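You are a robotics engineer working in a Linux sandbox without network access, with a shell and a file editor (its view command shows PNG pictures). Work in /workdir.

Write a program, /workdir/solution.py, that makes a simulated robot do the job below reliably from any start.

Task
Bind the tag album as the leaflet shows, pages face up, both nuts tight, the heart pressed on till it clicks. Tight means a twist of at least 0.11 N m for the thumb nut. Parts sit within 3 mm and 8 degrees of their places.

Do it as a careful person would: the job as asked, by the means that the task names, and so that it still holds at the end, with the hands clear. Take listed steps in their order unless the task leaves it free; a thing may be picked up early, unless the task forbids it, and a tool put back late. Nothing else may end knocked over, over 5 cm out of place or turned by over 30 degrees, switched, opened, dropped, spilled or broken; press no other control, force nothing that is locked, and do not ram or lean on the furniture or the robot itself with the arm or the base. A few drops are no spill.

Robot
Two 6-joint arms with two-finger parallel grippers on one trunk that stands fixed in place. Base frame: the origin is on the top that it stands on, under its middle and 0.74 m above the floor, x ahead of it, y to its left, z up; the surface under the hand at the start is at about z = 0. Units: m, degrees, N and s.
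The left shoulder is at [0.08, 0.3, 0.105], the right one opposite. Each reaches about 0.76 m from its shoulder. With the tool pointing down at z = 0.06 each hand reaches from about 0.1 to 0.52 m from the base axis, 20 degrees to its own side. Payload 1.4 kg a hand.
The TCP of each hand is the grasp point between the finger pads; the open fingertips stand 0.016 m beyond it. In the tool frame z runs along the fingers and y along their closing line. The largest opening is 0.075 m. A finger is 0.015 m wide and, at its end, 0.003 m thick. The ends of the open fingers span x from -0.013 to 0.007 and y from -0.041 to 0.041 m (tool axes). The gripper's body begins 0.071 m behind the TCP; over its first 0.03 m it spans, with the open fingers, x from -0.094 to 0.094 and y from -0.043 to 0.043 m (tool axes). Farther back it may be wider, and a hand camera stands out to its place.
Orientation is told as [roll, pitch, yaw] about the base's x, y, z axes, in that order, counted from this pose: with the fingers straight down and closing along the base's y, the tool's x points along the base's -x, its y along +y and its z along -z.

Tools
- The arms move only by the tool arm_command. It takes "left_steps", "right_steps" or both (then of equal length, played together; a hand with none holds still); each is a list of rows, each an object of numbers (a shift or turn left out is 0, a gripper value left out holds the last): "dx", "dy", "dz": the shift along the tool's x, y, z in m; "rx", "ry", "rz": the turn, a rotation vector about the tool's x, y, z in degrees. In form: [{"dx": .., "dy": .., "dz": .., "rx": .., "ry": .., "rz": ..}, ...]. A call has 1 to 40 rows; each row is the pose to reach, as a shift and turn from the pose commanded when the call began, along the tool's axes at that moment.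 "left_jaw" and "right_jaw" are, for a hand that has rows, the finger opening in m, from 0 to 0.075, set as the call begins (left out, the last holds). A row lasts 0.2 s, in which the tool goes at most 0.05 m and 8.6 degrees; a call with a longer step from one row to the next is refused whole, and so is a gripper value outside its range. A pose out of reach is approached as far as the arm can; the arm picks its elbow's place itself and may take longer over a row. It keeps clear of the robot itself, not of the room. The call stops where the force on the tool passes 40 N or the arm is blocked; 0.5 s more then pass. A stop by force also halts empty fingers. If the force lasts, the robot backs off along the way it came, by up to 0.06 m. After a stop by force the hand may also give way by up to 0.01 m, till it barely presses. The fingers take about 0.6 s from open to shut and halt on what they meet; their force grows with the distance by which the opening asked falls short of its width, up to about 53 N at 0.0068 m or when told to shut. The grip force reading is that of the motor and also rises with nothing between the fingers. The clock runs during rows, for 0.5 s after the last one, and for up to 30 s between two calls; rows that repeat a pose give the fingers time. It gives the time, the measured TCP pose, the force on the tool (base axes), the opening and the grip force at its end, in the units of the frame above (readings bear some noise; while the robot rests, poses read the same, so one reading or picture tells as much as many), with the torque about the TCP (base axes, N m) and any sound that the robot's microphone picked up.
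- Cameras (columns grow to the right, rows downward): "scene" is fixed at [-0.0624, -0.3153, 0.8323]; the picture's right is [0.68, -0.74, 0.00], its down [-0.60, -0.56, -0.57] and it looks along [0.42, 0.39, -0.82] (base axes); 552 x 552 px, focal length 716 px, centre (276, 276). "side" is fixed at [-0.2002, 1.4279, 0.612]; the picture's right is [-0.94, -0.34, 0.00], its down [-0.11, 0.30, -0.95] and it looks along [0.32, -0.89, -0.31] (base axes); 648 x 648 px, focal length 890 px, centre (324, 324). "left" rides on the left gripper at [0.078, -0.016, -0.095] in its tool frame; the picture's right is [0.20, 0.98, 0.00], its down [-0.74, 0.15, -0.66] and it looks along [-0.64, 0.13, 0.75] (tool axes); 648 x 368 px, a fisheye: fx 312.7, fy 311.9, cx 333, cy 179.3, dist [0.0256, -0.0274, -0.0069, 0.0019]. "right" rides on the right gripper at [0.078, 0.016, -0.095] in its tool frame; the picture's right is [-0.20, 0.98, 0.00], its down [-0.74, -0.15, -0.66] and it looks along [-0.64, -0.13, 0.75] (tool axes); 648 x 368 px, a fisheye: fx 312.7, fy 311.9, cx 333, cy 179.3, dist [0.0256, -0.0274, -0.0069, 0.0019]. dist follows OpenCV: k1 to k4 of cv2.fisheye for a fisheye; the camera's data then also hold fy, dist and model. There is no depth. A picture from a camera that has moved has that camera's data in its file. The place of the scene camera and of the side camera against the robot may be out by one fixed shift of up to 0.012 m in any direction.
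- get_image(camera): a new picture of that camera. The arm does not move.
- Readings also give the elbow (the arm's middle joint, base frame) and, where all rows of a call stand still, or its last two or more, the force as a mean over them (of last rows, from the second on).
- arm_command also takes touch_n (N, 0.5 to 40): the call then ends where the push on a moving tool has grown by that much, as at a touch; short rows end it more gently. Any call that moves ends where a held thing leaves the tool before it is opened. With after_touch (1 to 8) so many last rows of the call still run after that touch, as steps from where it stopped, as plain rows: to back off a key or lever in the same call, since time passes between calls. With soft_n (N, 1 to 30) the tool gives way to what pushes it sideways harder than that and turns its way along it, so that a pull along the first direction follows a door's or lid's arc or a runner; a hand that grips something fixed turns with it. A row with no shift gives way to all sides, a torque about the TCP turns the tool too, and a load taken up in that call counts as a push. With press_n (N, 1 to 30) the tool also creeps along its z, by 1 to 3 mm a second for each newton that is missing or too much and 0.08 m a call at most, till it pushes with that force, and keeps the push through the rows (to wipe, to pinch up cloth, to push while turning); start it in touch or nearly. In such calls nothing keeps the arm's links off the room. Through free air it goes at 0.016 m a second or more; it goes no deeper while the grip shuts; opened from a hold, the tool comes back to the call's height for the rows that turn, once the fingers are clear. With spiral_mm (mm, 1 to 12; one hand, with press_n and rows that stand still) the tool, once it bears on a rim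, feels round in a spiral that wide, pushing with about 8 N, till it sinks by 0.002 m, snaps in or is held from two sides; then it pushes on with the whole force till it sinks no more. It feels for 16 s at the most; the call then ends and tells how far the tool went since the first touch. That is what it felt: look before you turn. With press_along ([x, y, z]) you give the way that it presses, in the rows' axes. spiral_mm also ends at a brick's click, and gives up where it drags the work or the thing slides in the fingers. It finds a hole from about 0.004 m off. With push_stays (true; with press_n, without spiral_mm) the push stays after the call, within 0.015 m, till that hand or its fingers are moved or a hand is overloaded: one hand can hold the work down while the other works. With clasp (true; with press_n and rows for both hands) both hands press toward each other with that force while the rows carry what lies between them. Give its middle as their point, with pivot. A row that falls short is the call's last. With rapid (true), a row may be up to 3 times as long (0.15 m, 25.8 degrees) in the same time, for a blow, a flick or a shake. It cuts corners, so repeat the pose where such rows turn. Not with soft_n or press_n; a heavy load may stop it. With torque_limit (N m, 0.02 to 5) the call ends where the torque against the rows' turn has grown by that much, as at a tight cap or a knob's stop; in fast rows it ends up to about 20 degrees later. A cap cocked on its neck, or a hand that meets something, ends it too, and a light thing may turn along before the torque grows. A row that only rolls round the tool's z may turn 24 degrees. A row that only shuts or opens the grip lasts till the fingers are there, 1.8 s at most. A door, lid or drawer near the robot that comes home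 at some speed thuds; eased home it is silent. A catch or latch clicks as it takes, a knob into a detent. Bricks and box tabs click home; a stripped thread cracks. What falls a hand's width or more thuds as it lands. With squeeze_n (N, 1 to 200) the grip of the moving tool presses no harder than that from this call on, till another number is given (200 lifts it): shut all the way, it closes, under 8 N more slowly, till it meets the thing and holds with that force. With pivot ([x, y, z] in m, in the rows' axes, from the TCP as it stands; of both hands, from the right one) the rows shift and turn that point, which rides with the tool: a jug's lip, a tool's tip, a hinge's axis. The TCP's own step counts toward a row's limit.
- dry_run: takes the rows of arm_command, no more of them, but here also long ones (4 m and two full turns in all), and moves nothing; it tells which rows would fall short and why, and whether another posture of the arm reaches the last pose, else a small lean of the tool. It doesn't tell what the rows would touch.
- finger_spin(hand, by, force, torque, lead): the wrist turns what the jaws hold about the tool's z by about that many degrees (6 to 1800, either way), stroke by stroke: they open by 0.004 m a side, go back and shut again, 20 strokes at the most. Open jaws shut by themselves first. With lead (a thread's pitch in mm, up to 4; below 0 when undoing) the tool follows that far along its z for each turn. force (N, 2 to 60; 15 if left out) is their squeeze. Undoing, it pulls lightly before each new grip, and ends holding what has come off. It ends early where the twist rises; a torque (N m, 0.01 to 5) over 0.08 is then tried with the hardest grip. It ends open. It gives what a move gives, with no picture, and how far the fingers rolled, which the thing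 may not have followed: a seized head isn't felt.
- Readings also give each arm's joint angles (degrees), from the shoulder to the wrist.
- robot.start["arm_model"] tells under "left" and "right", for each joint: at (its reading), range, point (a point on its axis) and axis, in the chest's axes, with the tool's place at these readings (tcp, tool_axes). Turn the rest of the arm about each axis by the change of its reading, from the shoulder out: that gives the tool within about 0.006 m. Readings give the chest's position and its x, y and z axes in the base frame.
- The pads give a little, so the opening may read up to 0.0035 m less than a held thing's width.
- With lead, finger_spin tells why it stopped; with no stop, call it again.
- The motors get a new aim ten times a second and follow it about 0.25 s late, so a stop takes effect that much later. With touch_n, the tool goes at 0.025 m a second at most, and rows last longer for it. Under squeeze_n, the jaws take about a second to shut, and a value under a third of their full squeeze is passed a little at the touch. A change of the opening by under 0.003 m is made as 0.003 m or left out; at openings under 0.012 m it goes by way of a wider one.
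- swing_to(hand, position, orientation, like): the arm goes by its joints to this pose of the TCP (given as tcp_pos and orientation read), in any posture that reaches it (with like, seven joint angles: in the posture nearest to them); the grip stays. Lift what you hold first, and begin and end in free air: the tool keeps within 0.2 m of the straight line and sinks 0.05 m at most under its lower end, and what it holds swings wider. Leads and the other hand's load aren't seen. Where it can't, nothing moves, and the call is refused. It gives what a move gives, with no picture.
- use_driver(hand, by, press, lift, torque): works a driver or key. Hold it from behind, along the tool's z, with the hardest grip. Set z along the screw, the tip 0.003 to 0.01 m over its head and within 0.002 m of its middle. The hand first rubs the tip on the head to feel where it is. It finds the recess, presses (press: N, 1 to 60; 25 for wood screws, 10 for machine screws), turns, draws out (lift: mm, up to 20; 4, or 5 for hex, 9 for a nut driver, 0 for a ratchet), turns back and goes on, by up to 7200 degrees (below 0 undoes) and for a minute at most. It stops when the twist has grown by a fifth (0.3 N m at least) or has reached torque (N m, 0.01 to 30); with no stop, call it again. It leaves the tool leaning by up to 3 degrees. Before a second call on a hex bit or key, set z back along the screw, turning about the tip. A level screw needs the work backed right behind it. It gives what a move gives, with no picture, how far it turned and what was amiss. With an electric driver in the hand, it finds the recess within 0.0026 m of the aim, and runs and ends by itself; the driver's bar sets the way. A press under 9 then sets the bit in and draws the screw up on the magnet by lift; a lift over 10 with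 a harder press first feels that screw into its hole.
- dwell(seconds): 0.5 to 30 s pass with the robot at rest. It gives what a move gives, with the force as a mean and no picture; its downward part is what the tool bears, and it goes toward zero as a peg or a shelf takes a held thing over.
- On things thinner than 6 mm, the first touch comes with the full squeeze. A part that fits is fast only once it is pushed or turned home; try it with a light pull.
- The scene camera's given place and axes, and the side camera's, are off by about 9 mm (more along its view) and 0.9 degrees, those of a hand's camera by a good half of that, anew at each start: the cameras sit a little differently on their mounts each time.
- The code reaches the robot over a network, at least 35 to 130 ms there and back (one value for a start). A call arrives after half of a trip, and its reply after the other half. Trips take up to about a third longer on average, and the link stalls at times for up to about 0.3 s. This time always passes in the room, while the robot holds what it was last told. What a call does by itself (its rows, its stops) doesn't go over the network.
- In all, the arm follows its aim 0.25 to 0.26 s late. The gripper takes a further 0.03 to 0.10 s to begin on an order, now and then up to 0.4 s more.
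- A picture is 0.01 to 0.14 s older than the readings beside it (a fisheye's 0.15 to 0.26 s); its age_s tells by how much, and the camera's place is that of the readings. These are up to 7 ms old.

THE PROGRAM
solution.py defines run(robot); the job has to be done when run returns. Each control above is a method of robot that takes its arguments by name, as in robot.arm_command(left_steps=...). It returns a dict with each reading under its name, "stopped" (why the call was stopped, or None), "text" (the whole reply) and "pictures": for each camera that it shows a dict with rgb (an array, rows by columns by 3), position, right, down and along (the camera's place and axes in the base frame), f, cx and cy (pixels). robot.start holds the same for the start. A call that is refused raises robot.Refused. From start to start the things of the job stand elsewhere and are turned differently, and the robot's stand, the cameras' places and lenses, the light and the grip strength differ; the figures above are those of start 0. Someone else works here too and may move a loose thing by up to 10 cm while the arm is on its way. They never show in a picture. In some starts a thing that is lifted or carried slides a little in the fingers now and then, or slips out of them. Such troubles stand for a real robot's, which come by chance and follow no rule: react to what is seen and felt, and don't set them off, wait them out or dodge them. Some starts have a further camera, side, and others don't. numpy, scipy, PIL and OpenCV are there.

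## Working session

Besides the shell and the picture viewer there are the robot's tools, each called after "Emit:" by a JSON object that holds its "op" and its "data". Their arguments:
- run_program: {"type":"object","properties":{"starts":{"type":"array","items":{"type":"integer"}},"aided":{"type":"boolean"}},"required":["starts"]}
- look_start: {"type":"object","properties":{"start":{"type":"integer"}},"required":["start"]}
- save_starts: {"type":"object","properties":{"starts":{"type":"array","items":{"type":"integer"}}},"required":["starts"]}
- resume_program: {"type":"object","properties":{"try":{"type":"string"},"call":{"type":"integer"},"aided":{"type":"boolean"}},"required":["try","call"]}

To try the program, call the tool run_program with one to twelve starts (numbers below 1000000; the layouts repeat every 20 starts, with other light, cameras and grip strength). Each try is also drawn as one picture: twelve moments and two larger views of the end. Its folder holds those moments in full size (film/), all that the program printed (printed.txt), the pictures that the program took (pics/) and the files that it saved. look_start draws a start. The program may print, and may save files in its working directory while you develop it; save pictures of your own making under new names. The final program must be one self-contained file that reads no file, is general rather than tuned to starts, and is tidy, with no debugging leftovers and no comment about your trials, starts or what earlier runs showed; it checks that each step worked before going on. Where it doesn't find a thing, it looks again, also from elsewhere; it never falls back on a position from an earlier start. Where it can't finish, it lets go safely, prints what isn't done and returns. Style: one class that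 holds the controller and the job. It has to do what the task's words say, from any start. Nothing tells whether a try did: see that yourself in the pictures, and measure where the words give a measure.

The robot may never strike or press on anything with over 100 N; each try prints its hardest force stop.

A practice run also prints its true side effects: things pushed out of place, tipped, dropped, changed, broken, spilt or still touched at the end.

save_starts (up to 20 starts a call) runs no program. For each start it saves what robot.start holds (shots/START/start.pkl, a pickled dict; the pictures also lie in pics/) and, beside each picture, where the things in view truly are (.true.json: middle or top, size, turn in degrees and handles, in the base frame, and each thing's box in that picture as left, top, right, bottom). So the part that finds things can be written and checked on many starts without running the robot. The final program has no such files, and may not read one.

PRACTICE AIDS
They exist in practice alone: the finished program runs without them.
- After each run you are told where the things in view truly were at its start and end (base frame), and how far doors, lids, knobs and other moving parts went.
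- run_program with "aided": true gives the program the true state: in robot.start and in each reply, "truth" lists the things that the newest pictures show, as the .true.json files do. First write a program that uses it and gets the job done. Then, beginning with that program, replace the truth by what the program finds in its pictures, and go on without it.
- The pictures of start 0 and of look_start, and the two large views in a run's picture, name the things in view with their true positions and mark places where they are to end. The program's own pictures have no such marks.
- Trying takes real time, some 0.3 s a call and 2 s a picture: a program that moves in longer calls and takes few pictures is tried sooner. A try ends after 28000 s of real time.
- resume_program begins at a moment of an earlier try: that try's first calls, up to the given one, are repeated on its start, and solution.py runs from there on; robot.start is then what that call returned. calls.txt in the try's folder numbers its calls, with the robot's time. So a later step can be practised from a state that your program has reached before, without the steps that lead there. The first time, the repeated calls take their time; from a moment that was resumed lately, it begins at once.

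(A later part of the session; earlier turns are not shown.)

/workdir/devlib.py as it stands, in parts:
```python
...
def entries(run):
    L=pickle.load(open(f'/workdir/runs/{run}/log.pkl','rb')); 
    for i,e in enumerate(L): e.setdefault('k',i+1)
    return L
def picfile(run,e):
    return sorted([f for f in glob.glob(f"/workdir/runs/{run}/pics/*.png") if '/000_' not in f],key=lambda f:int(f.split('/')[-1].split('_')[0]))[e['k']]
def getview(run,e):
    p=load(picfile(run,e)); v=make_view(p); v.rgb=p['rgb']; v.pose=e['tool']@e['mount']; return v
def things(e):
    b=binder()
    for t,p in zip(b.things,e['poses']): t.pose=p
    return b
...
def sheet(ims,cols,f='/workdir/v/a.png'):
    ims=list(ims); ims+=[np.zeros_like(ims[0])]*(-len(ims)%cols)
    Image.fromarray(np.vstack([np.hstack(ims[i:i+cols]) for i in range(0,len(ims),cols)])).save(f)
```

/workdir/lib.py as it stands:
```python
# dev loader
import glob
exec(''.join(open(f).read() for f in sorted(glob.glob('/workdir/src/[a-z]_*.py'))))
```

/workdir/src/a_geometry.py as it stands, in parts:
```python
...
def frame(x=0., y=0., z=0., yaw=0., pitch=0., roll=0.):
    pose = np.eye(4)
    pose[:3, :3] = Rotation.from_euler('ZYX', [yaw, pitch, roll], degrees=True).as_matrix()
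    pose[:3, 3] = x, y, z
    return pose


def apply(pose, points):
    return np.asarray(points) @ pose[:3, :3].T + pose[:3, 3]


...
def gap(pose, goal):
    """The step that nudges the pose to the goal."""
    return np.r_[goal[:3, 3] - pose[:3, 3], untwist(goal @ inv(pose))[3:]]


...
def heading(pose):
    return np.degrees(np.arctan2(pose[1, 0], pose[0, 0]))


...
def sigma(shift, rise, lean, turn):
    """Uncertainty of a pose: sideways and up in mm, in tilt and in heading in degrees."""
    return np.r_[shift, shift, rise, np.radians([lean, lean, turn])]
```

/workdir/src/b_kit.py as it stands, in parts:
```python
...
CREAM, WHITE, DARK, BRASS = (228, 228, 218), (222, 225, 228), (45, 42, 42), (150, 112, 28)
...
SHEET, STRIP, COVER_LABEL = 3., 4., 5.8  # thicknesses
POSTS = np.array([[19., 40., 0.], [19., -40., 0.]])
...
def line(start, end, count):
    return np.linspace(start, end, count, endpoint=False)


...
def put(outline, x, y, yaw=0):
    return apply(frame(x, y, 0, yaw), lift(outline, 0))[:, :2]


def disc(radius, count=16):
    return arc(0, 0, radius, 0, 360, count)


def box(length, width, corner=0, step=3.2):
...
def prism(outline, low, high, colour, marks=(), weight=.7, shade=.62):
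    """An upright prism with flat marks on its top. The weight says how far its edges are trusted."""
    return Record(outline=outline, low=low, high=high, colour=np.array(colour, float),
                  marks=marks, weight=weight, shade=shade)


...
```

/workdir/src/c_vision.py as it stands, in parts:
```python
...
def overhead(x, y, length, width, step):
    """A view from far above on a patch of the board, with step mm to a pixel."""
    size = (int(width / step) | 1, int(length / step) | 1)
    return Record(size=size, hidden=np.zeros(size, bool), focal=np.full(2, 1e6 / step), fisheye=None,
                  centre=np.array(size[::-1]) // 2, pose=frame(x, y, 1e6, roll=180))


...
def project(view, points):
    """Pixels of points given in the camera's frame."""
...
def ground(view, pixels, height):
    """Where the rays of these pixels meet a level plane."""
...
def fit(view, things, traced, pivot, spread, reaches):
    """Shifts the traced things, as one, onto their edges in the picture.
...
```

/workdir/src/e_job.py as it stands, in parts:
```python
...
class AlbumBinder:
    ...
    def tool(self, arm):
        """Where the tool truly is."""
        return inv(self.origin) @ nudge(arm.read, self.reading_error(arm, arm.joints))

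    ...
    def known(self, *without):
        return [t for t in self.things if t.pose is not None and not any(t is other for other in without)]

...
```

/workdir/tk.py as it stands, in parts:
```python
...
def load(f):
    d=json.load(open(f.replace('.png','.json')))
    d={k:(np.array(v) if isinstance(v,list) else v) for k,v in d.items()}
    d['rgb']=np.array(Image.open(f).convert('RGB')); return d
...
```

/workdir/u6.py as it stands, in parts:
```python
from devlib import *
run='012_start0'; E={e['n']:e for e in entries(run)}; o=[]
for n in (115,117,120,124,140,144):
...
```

View /workdir/v/a.png

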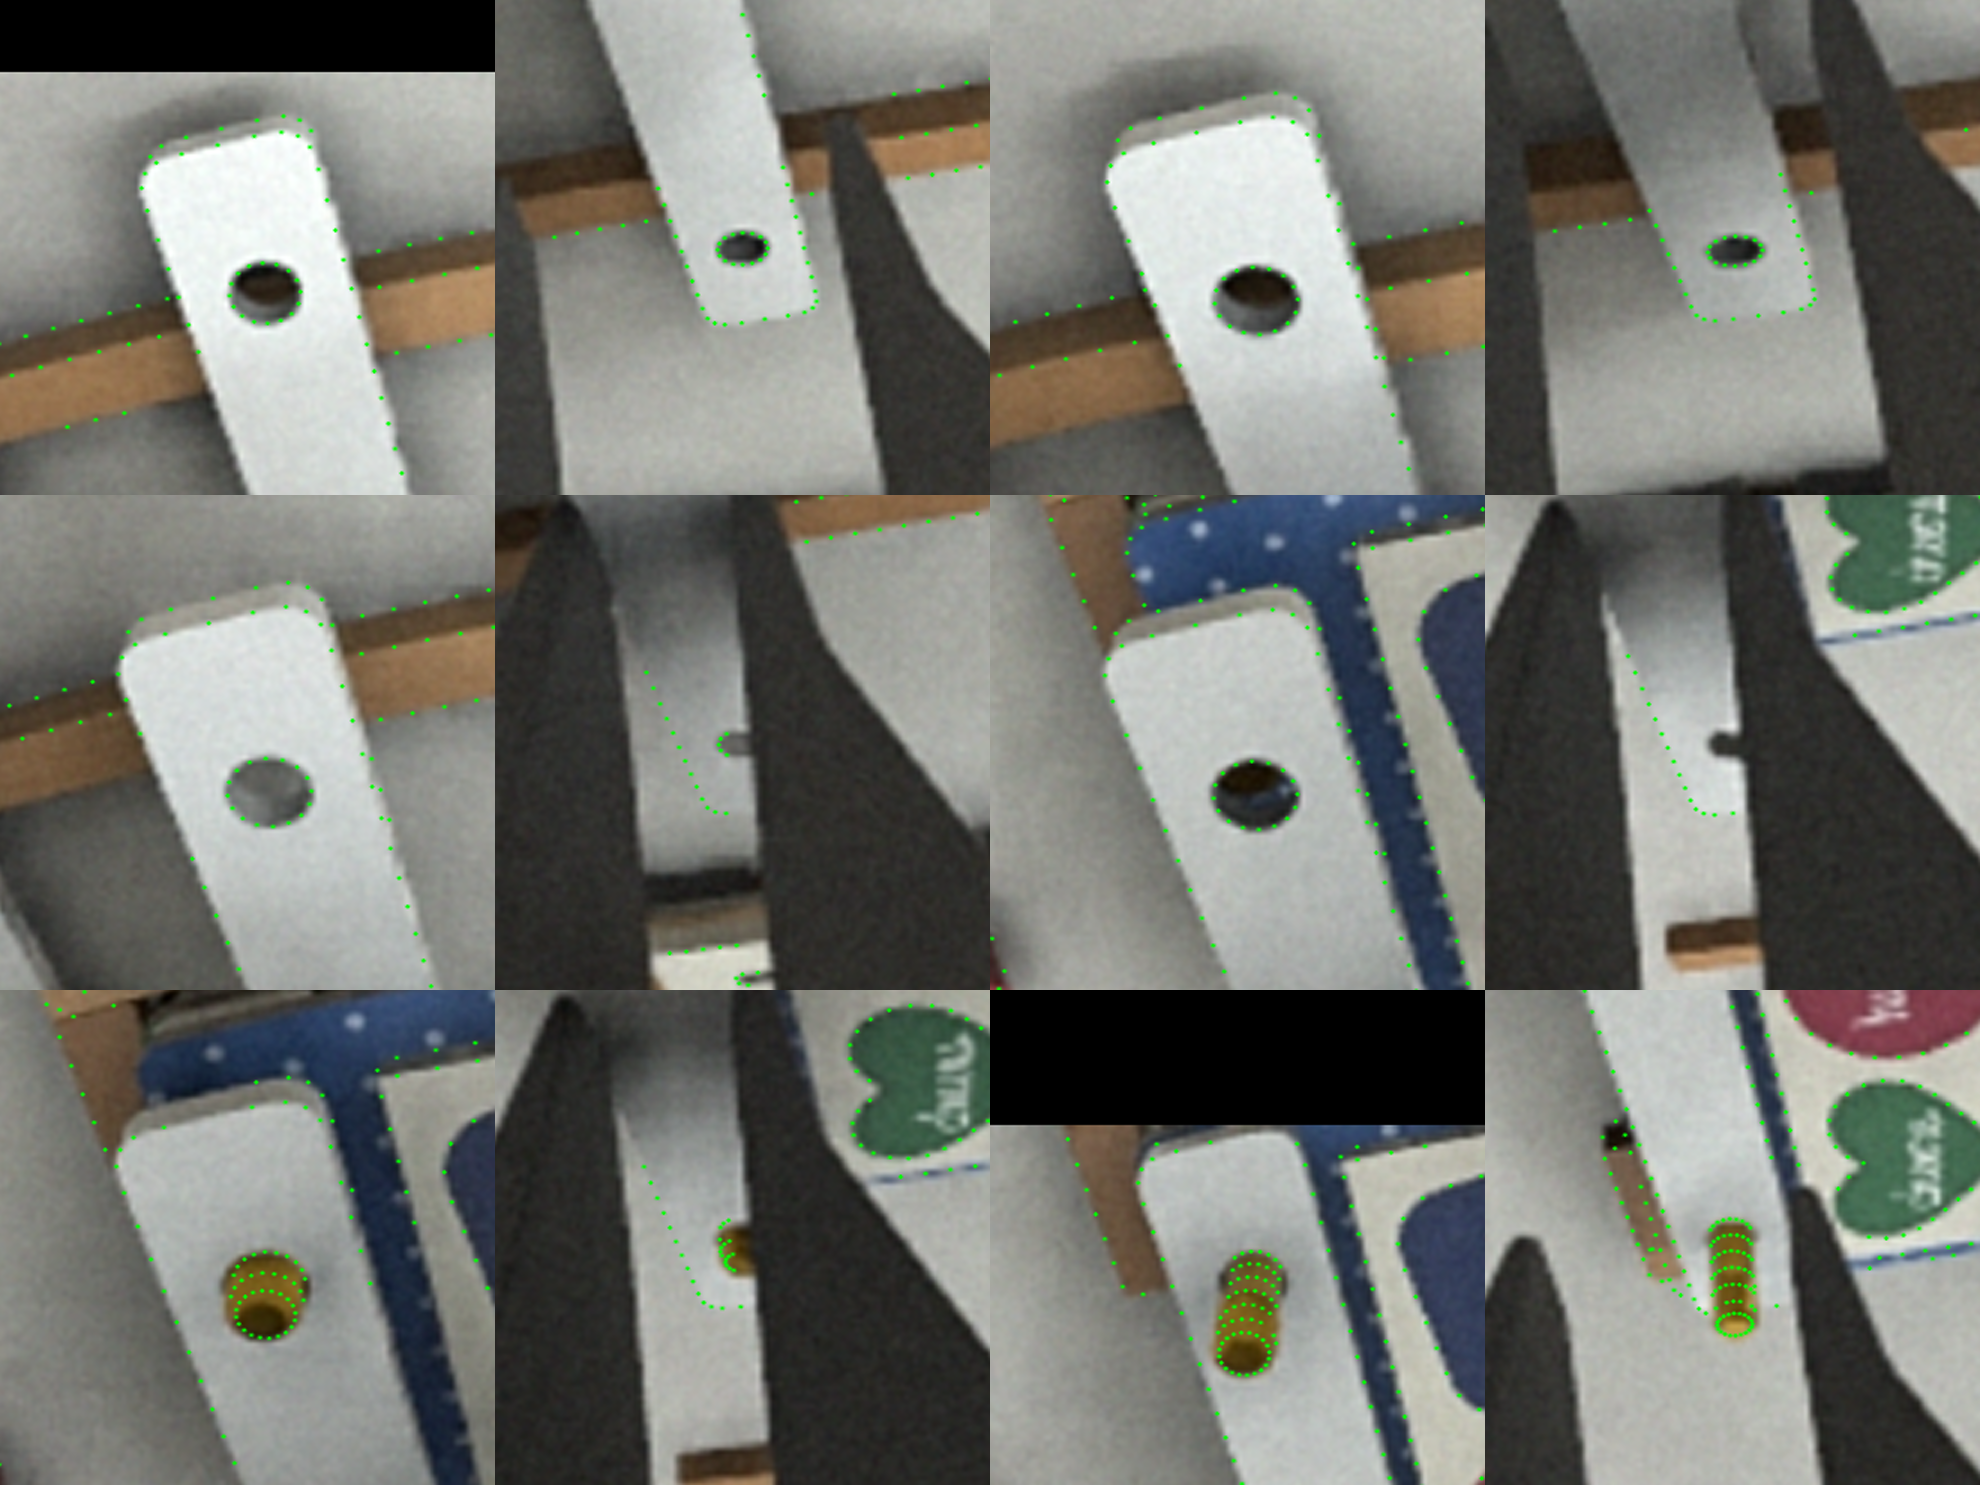

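```bash
cd /workdir; cat > u7.py <<'E'
from devlib import *
import lib,sys
def run_all(gam,width=16,hr=3.4):
    out=[]
    for run in ('012_start0','011_start0','011_start3','010_start0'):
        try: L=entries(run)
        except Exception as x: continue
        for e in L:
            if not e['ok'] or e['arm']!='right' : continue
            b=things(e); v=getview(run,e)
            v.image=(200*(np.maximum(v.image,0)/200)**gam).astype(np.float32)
            for k,s in enumerate(b.strips):
                s.shape=[prism(box(width,112,3),0,STRIP,WHITE,[(put(disc(hr),0,y),DARK) for y in POSTS[:,1]])]
                if norm(s.pose[:2,3]-e['tool'][:2,3])>12: continue
                held=e['held'] is not None
                if held:
                    # grip at pick-up is the reference
                    ref=e['tool']@inv(G)
                else:
                    if abs(s.pose[2,3]-8)>.01: continue
                    ref=s.pose; G=inv(s.pose)@e['tool']
                sh,share,vis=fit(v,b.known(),[s],s.pose,sigma(5,5,3,3),(3,2,2,2))
                out.append((run,e['n'],held,*gap(ref,sh@s.pose)[:3],share))
    return out
for gam in (1,1.5,2.2):
    o=run_all(gam)
    for run in sorted({x[0] for x in o}):
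        for held in (False,True):
            a=np.array([x[3:] for x in o if x[0]==run and x[2]==held])
            if len(a): print(gam,run,held,len(a),a.mean(0),a.std(0))
E
python u7.py
```

```text
1 012_start0 False 2 [-0.82  0.21  0.97  0.93] [0.05 0.04 0.04 0.04]
1 012_start0 True 31 [  0.64  -0.68 -19.21   0.26] [ 1.16  0.78 15.44  0.35]
1.5 012_start0 False 2 [-0.75  0.23  0.89  0.94] [0.02 0.02 0.06 0.03]
1.5 012_start0 True 31 [  0.62  -0.73 -19.16   0.29] [ 1.16  0.8  15.5   0.39]
2.2 012_start0 False 2 [-0.59  0.24  0.71  0.95] [0.1  0.05 0.09 0.02]
2.2 012_start0 True 31 [  0.62  -0.72 -19.15   0.3 ] [ 1.16  0.8  15.51  0.4 ]
```

```bash
cd /workdir; sed -i 's/abs(s.pose\[2,3\]-8)>.01/abs(s.pose[2,3]-8)>.2/' u7.py; sed -i 's/^for gam in (1,1.5,2.2):/for gam,w,hr in ((1,16,3.4),(2.2,16,3.4),(1,16.15,3.4),(1,16,3.5),(2.2,16.1,3.4)):/; s/o=run_all(gam)/o=run_all(gam,w,hr)/; s/print(gam,run/print(gam,w,hr,run/' u7.py; python u7.py
```

```text
1 16 3.4 012_start0 False 2 [-0.82  0.21  0.97  0.93] [0.05 0.04 0.04 0.04]
1 16 3.4 012_start0 True 31 [  0.64  -0.68 -19.21   0.26] [ 1.16  0.78 15.44  0.35]
2.2 16 3.4 012_start0 False 2 [-0.59  0.24  0.71  0.95] [0.1  0.05 0.09 0.02]
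2.2 16 3.4 012_start0 True 31 [  0.62  -0.72 -19.15   0.3 ] [ 1.16  0.8  15.51  0.4 ]
1 16.15 3.4 012_start0 False 2 [-0.48  0.15  0.57  0.93] [0.03 0.03 0.01 0.04]
1 16.15 3.4 012_start0 True 31 [  0.65  -0.61 -19.28   0.27] [ 1.15  0.74 15.35  0.36]
1 16 3.5 012_start0 False 2 [-0.44  0.1   0.53  0.92] [0.   0.02 0.05 0.05]
1 16 3.5 012_start0 True 31 [  0.7   -0.56 -19.37   0.26] [ 1.12  0.73 15.24  0.35]
2.2 16.1 3.4 012_start0 False 2 [-0.42  0.22  0.47  0.94] [0.17 0.08 0.21 0.03]
2.2 16.1 3.4 012_start0 True 31 [  0.63  -0.66 -19.23   0.29] [ 1.15  0.76 15.41  0.4 ]
```

```bash
cd /workdir; python - <<'E'
s=open('u7.py').read()
s=s.replace("if norm(s.pose[:2,3]-e['tool'][:2,3])>12: continue","if norm(s.pose[:2,3]-e['tool'][:2,3])>20 or (e['held'] is not None and s is not b.things[e['held']]): continue")
s=s.replace("(2.2,16.1,3.4))","(2.2,16.1,3.4),(1,16.15,3.5),(2.2,16.1,3.5))")
open('u7.py','w').write(s)
E
python u7.py; grep -A8 "TAKE.*strip" runs/012_start0/printed.txt | head -40; python - <<'E'
import json
for t in json.load(open('/workdir/shots/0/pics/000_scene.true.json')) if True else []:
    pass
E
```

```text
1 16 3.4 012_start0 False 2 [-0.82  0.21  0.97  0.93] [0.05 0.04 0.04 0.04]
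1 16 3.4 012_start0 True 11 [ 0.05 -1.08  0.73  0.74] [0.45 0.39 0.35 0.03]
2.2 16 3.4 012_start0 False 2 [-0.59  0.24  0.71  0.95] [0.1  0.05 0.09 0.02]
2.2 16 3.4 012_start0 True 11 [-0.02 -1.19  0.87  0.84] [0.39 0.33 0.07 0.06]
1 16.15 3.4 012_start0 False 2 [-0.48  0.15  0.57  0.93] [0.03 0.03 0.01 0.04]
1 16.15 3.4 012_start0 True 11 [ 0.06 -0.88  0.52  0.75] [0.41 0.33 0.31 0.03]
1 16 3.5 012_start0 False 2 [-0.44  0.1   0.53  0.92] [0.   0.02 0.05 0.05]
1 16 3.5 012_start0 True 11 [ 0.21 -0.73  0.28  0.74] [0.37 0.35 0.4  0.03]
2.2 16.1 3.4 012_start0 False 2 [-0.42  0.22  0.47  0.94] [0.17 0.08 0.21 0.03]
2.2 16.1 3.4 012_start0 True 11 [ 0.01 -1.02  0.66  0.83] [0.35 0.29 0.13 0.05]
1 16.15 3.5 012_start0 False 2 [-0.17  0.06  0.19  0.93] [0.04 0.04 0.04 0.04]
1 16.15 3.5 012_start0 True 11 [ 0.23 -0.57  0.08  0.74] [0.31 0.35 0.43 0.03]
2.2 16.1 3.5 012_start0 False 2 [-0.2   0.14  0.2   0.95] [0.11 0.05 0.14 0.02]
2.2 16.1 3.5 012_start0 True 11 [ 0.13 -0.78  0.33  0.86] [0.3  0.18 0.05 0.05]
TAKE 15 spine strip left grip [ 0.  14.  17.7] [-90.   0.   0.]
  look 17 left True tcp [ -76.63 -113.88   47.03] err [ 2.2   0.5  -3.54] [ 0.57 -0.11 -0.03]
    refit spine strip share 0.97 vis 59 [ -65.27 -115.      8.43] [89.97 -0.29  0.27] vs [-0.26 -0.01  0.43]
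    refit spine strip share 0.97 vis 59 [ -65.02 -114.94    8.  ] [89.94 -0.    0.  ] vs [-0.02  0.06  0.  ]
  look 19 left True tcp [ -79.18 -115.04   26.29] err [-0.34 -0.08  0.4 ] [ 0.03  0.03 -0.  ]
    refit spine strip share 0.84 vis 62 [ -65.48 -115.08    8.73] [89.98 -0.19  0.56] vs [-0.46 -0.09  0.73]
    refit spine strip share 0.83 vis 62 [ -64.95 -114.95    8.  ] [89.89 -0.    0.  ] vs [ 0.05  0.05 -0.  ]
    refit spine strip share 0.68 vis 37 [ -65.24 -115.07   29.56] [90.02  0.07  0.65] vs [-0.22 -0.07  0.56]
  look 22 left True tcp [ -78.84 -115.17   47.44] err [-0.    0.1  -0.15] [-0.03 -0.05  0.02]
--
TAKE 59 spine strip left grip [-0.    2.91 18.47] [-90. -12.   0.]
  look 61 left True tcp [ -69.37 -160.95   51.35] err [-0.61  0.23 -0.02] [-0.02  0.14  0.04]
    refit spine strip share 0.93 vis 57 [ -65.33 -161.05    8.33] [90.07 -0.2   0.29] vs [-0.32 -0.05  0.33]
    refit spine strip share 0.93 vis 58 [ -65.07 -161.      8.  ] [90.03 -0.    0.  ] vs [-0.07  0.   -0.  ]
  look 63 left True tcp [ -68.39 -161.15   25.45] err [-0.52 -0.08 -0.18] [ 0.04  0.01 -0.03]
    refit spine strip share 0.79 vis 56 [ -65.47 -161.12    8.45] [90.04  0.22  0.23] vs [-0.46 -0.11  0.45]
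    refit spine strip share 0.79 vis 56 [ -65.07 -161.      8.  ] [90. -0.  0.] vs [-0.07 -0.    0.  ]
  look 65 left True tcp [ -67.78 -161.6    27.39] err [ 0.23 -0.03  0.26] [ 0.01 -0.06  0.01]
    refit spine strip share 0.80 vis 56 [ -65.4  -161.08    8.35] [90.04 -0.    0.26] vs [-0.39 -0.08  0.35]
--
TAKE 113 spine strip right grip [-0.    2.91 18.47] [-90. -12.   0.]
  look 115 right True tcp [ -67.88 -207.27   51.82] err [ 0.16 -0.78  1.  ] [ 0.23  0.35 -0.12]
    refit spine strip share 0.97 vis 55 [ -65.59 -206.9     8.85] [89.79  0.72  0.57] vs [-0.57  0.12  0.85]
    refit spine strip share 0.96 vis 54 [ -64.95 -207.05    8.  ] [89.9  0.   0. ] vs [ 0.05 -0.05 -0.  ]
  look 117 right True tcp [ -67.81 -207.53   26.09] err [ 0.19 -0.03 -0.23] [-0.03  0.    0.07]
    refit spine strip share 0.88 vis 53 [ -65.72 -206.85    8.84] [89.74  0.5   0.51] vs [-0.7   0.17  0.84]
    refit spine strip share 0.84 vis 52 [ -64.94 -207.07    8.  ] [89.87  0.    0.  ] vs [ 0.06 -0.07  0.  ]
    refit spine strip share 0.68 vis 39 [ -65.5  -206.57   31.56] [89.5   0.71  0.33] vs [-0.49  0.45  1.56]
  look 120 right True tcp [ -67.45 -206.79   49.2 ] err [0.05 0.04 0.28] [-0.06 -0.03 -0.06]
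```

```bash
cd /workdir; cat > u7.py <<'E'
from devlib import *
import lib,sys
from multiprocessing import Pool
def run_all(a):
    gam,width,hr=a
    out=[]
    for run in ('012_start0',):
        for e in entries(run):
            if not e['ok']: continue
            b=things(e); p=load(picfile(run,e)); v=getview(run,e)
            v.image=(200*(np.maximum(v.image,0)/200)**gam).astype(np.float32)
            for s in b.strips: s.shape=[prism(box(width,112,3),0,STRIP,WHITE,[(put(disc(hr),0,y),DARK) for y in POSTS[:,1]])]
            for s in b.sheets: s.shape[0].marks=[(put(disc(hr),19,y),DARK) for y in POSTS[:,1]]
            H=None if e['held'] is None else b.things[e['held']]
            sh,share,vis=fit(v,b.known(),b.known(H),v.pose,sigma(3,3,.6,.6),(3,2,2)); d=gap(v.pose,inv(sh)@v.pose)
            out.append(('cam',e['arm'],0,*d[:3],share)); v.pose=inv(sh)@v.pose; tool=v.pose@inv(e['mount'])
            for s in b.strips+b.sheets:
                if norm(s.pose[:2,3]-e['tool'][:2,3])>25 or (H is not None and s is not H): continue
                if H: ref=tool@inv(G)
                else:
                    if abs(s.pose[2,3]-8)>.2 or norm(s.pose[:2,3])<60: continue
                    ref=fit(v,b.known(),[s],s.pose,sigma(2,.02,.02,2),(3,2))[0]@s.pose; G=inv(ref)@tool
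                sh,share,vis=fit(v,b.known(),[s],s.pose,sigma(5,5,3,3),(3,2,2,2))
                out.append((s.name[-4:],e['arm'],H is not None,*apply(inv(frame(yaw=heading(tool))),gap(ref,sh@s.pose)[:3]),share))
    return out
A=[(1,16,3.5),(1.6,16,3.5),(2.2,16,3.5),(2.2,16.1,3.5)]
for a,o in zip(A,Pool(4).map(run_all,A)):
    for key in sorted({x[:3] for x in o}):
        z=np.array([x[3:] for x in o if x[:3]==key]); print(a,key,len(z),z.mean(0),z.std(0))
E
python u7.py; nproc
```

```text
(1, 16, 3.5) ('cam', 'left', 0) 44 [-0.    0.    0.    0.78] [0.04 0.03 0.03 0.1 ]
(1, 16, 3.5) ('cam', 'right', 0) 16 [0.01 0.01 0.02 0.88] [0.02 0.02 0.03 0.02]
(1, 16, 3.5) ('page', 'left', False) 6 [0.02 0.   0.04 0.9 ] [0.02 0.01 0.03 0.01]
(1, 16, 3.5) ('page', 'left', True) 15 [ 0.33  0.06 -0.19  0.9 ] [0.21 0.55 0.41 0.03]
(1, 16, 3.5) ('trip', 'left', False) 7 [0.1  0.02 0.09 0.83] [0.15 0.04 0.21 0.07]
(1, 16, 3.5) ('trip', 'left', True) 11 [ 0.45 -0.17 -0.03  0.79] [0.37 0.15 0.51 0.06]
(1, 16, 3.5) ('trip', 'right', False) 2 [ 0.47 -0.1   0.56  0.92] [0.   0.01 0.07 0.05]
(1, 16, 3.5) ('trip', 'right', True) 11 [0.82 0.32 0.29 0.74] [0.32 0.13 0.41 0.03]
(1.6, 16, 3.5) ('cam', 'left', 0) 44 [-0.08 -0.01 -0.01  0.8 ] [0.14 0.08 0.1  0.11]
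(1.6, 16, 3.5) ('cam', 'right', 0) 16 [-0.01  0.12  0.07  0.89] [0.04 0.08 0.06 0.02]
(1.6, 16, 3.5) ('page', 'left', False) 6 [0.03 0.01 0.08 0.91] [0.01 0.   0.03 0.03]
(1.6, 16, 3.5) ('page', 'left', True) 15 [ 0.32  0.07 -0.17  0.91] [0.2  0.54 0.43 0.03]
(1.6, 16, 3.5) ('trip', 'left', False) 7 [0.24 0.06 0.31 0.88] [0.09 0.04 0.13 0.07]
(1.6, 16, 3.5) ('trip', 'left', True) 11 [ 0.44 -0.06  0.5   0.8 ] [0.31 0.06 0.15 0.06]
(1.6, 16, 3.5) ('trip', 'right', False) 2 [ 0.48 -0.12  0.58  0.94] [0.03 0.03 0.03 0.03]
(1.6, 16, 3.5) ('trip', 'right', True) 11 [0.98 0.27 0.51 0.81] [0.16 0.09 0.22 0.05]
(2.2, 16, 3.5) ('cam', 'left', 0) 44 [-0.16  0.02  0.02  0.79] [0.3  0.15 0.18 0.12]
(2.2, 16, 3.5) ('cam', 'right', 0) 16 [-0.    0.15  0.07  0.87] [0.05 0.11 0.1  0.03]
(2.2, 16, 3.5) ('page', 'left', False) 6 [0.06 0.02 0.17 0.88] [0.02 0.01 0.05 0.05]
(2.2, 16, 3.5) ('page', 'left', True) 15 [ 0.34  0.08 -0.05  0.88] [0.16 0.52 0.47 0.02]
(2.2, 16, 3.5) ('trip', 'left', False) 7 [0.3  0.08 0.39 0.88] [0.13 0.05 0.15 0.06]
(2.2, 16, 3.5) ('trip', 'left', True) 11 [0.42 0.01 0.77 0.81] [0.27 0.11 0.39 0.05]
(2.2, 16, 3.5) ('trip', 'right', False) 2 [ 0.41 -0.1   0.51  0.95] [0.07 0.03 0.03 0.02]
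(2.2, 16, 3.5) ('trip', 'right', True) 11 [1.07 0.27 0.6  0.86] [0.06 0.03 0.06 0.04]
(2.2, 16.1, 3.5) ('cam', 'left', 0) 44 [-0.16  0.02  0.03  0.79] [0.3  0.15 0.19 0.12]
(2.2, 16.1, 3.5) ('cam', 'right', 0) 16 [-0.    0.16  0.09  0.87] [0.06 0.11 0.11 0.03]
(2.2, 16.1, 3.5) ('page', 'left', False) 6 [0.06 0.02 0.17 0.88] [0.02 0.01 0.05 0.05]
(2.2, 16.1, 3.5) ('page', 'left', True) 15 [ 0.34  0.08 -0.05  0.88] [0.16 0.52 0.47 0.02]
(2.2, 16.1, 3.5) ('trip', 'left', False) 7 [0.13 0.05 0.17 0.88] [0.14 0.05 0.18 0.07]
(2.2, 16.1, 3.5) ('trip', 'left', True) 11 [ 0.26 -0.    0.6   0.81] [0.26 0.12 0.42 0.05]
(2.2, 16.1, 3.5) ('trip', 'right', False) 2 [ 0.22 -0.05  0.27  0.95] [0.07 0.02 0.06 0.02]
(2.2, 16.1, 3.5) ('trip', 'right', True) 11 [0.93 0.29 0.44 0.86] [0.07 0.05 0.1  0.05]
2
```

```bash
cd /workdir; cat > u8.py <<'E'
from devlib import *
run='012_start0'; L=entries(run); o=[]
def ortho(v,x,y,z,l=120,w=160,step=.25):
    area=overhead(x,y,l,w,step); grid=np.indices(area.size)[::-1].reshape(2,-1).T
    px=project(v,apply(inv(v.pose),ground(area,grid,z)))
    im=cv2.remap(v.rgb,px.astype(np.float32).reshape(*area.size,2),None,cv2.INTER_CUBIC)
    for k in range(-60,61,10):
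        u=int(area.centre[0]+k/step); cv2.line(im,(u,0),(u,12),(255,0,0),1); w_=int(area.centre[1]+k/step); cv2.line(im,(0,w_),(12,w_),(255,0,0),1)
    return im
for e in L:
    if not e['ok']: continue
    v=getview(run,e)
    for k,x in ((0,5),(1,-95),(2,100)):
        b=things(e)
        if norm(b.sheets[k].pose[:2,3]-[x,200])<50: continue
        px=project(v,apply(inv(v.pose),np.array([[x,200,8.]])))[0]; d=norm(v.pose[:3,3]-[x,200,8])
        if 40<px[0]<610 and 30<px[1]<340 and d<260 and not v.hidden[int(px[1]),int(px[0])]:
            im=ortho(v,x,200,8); cv2.putText(im,'%d x%d d%.0f'%(e['n'],x,d),(20,40),0,.7,(255,0,0),2); o.append(im)
print(len(o)); sheet(o[::max(1,len(o)//8)][:8],4)
E
python u8.py
```

```text
6
```

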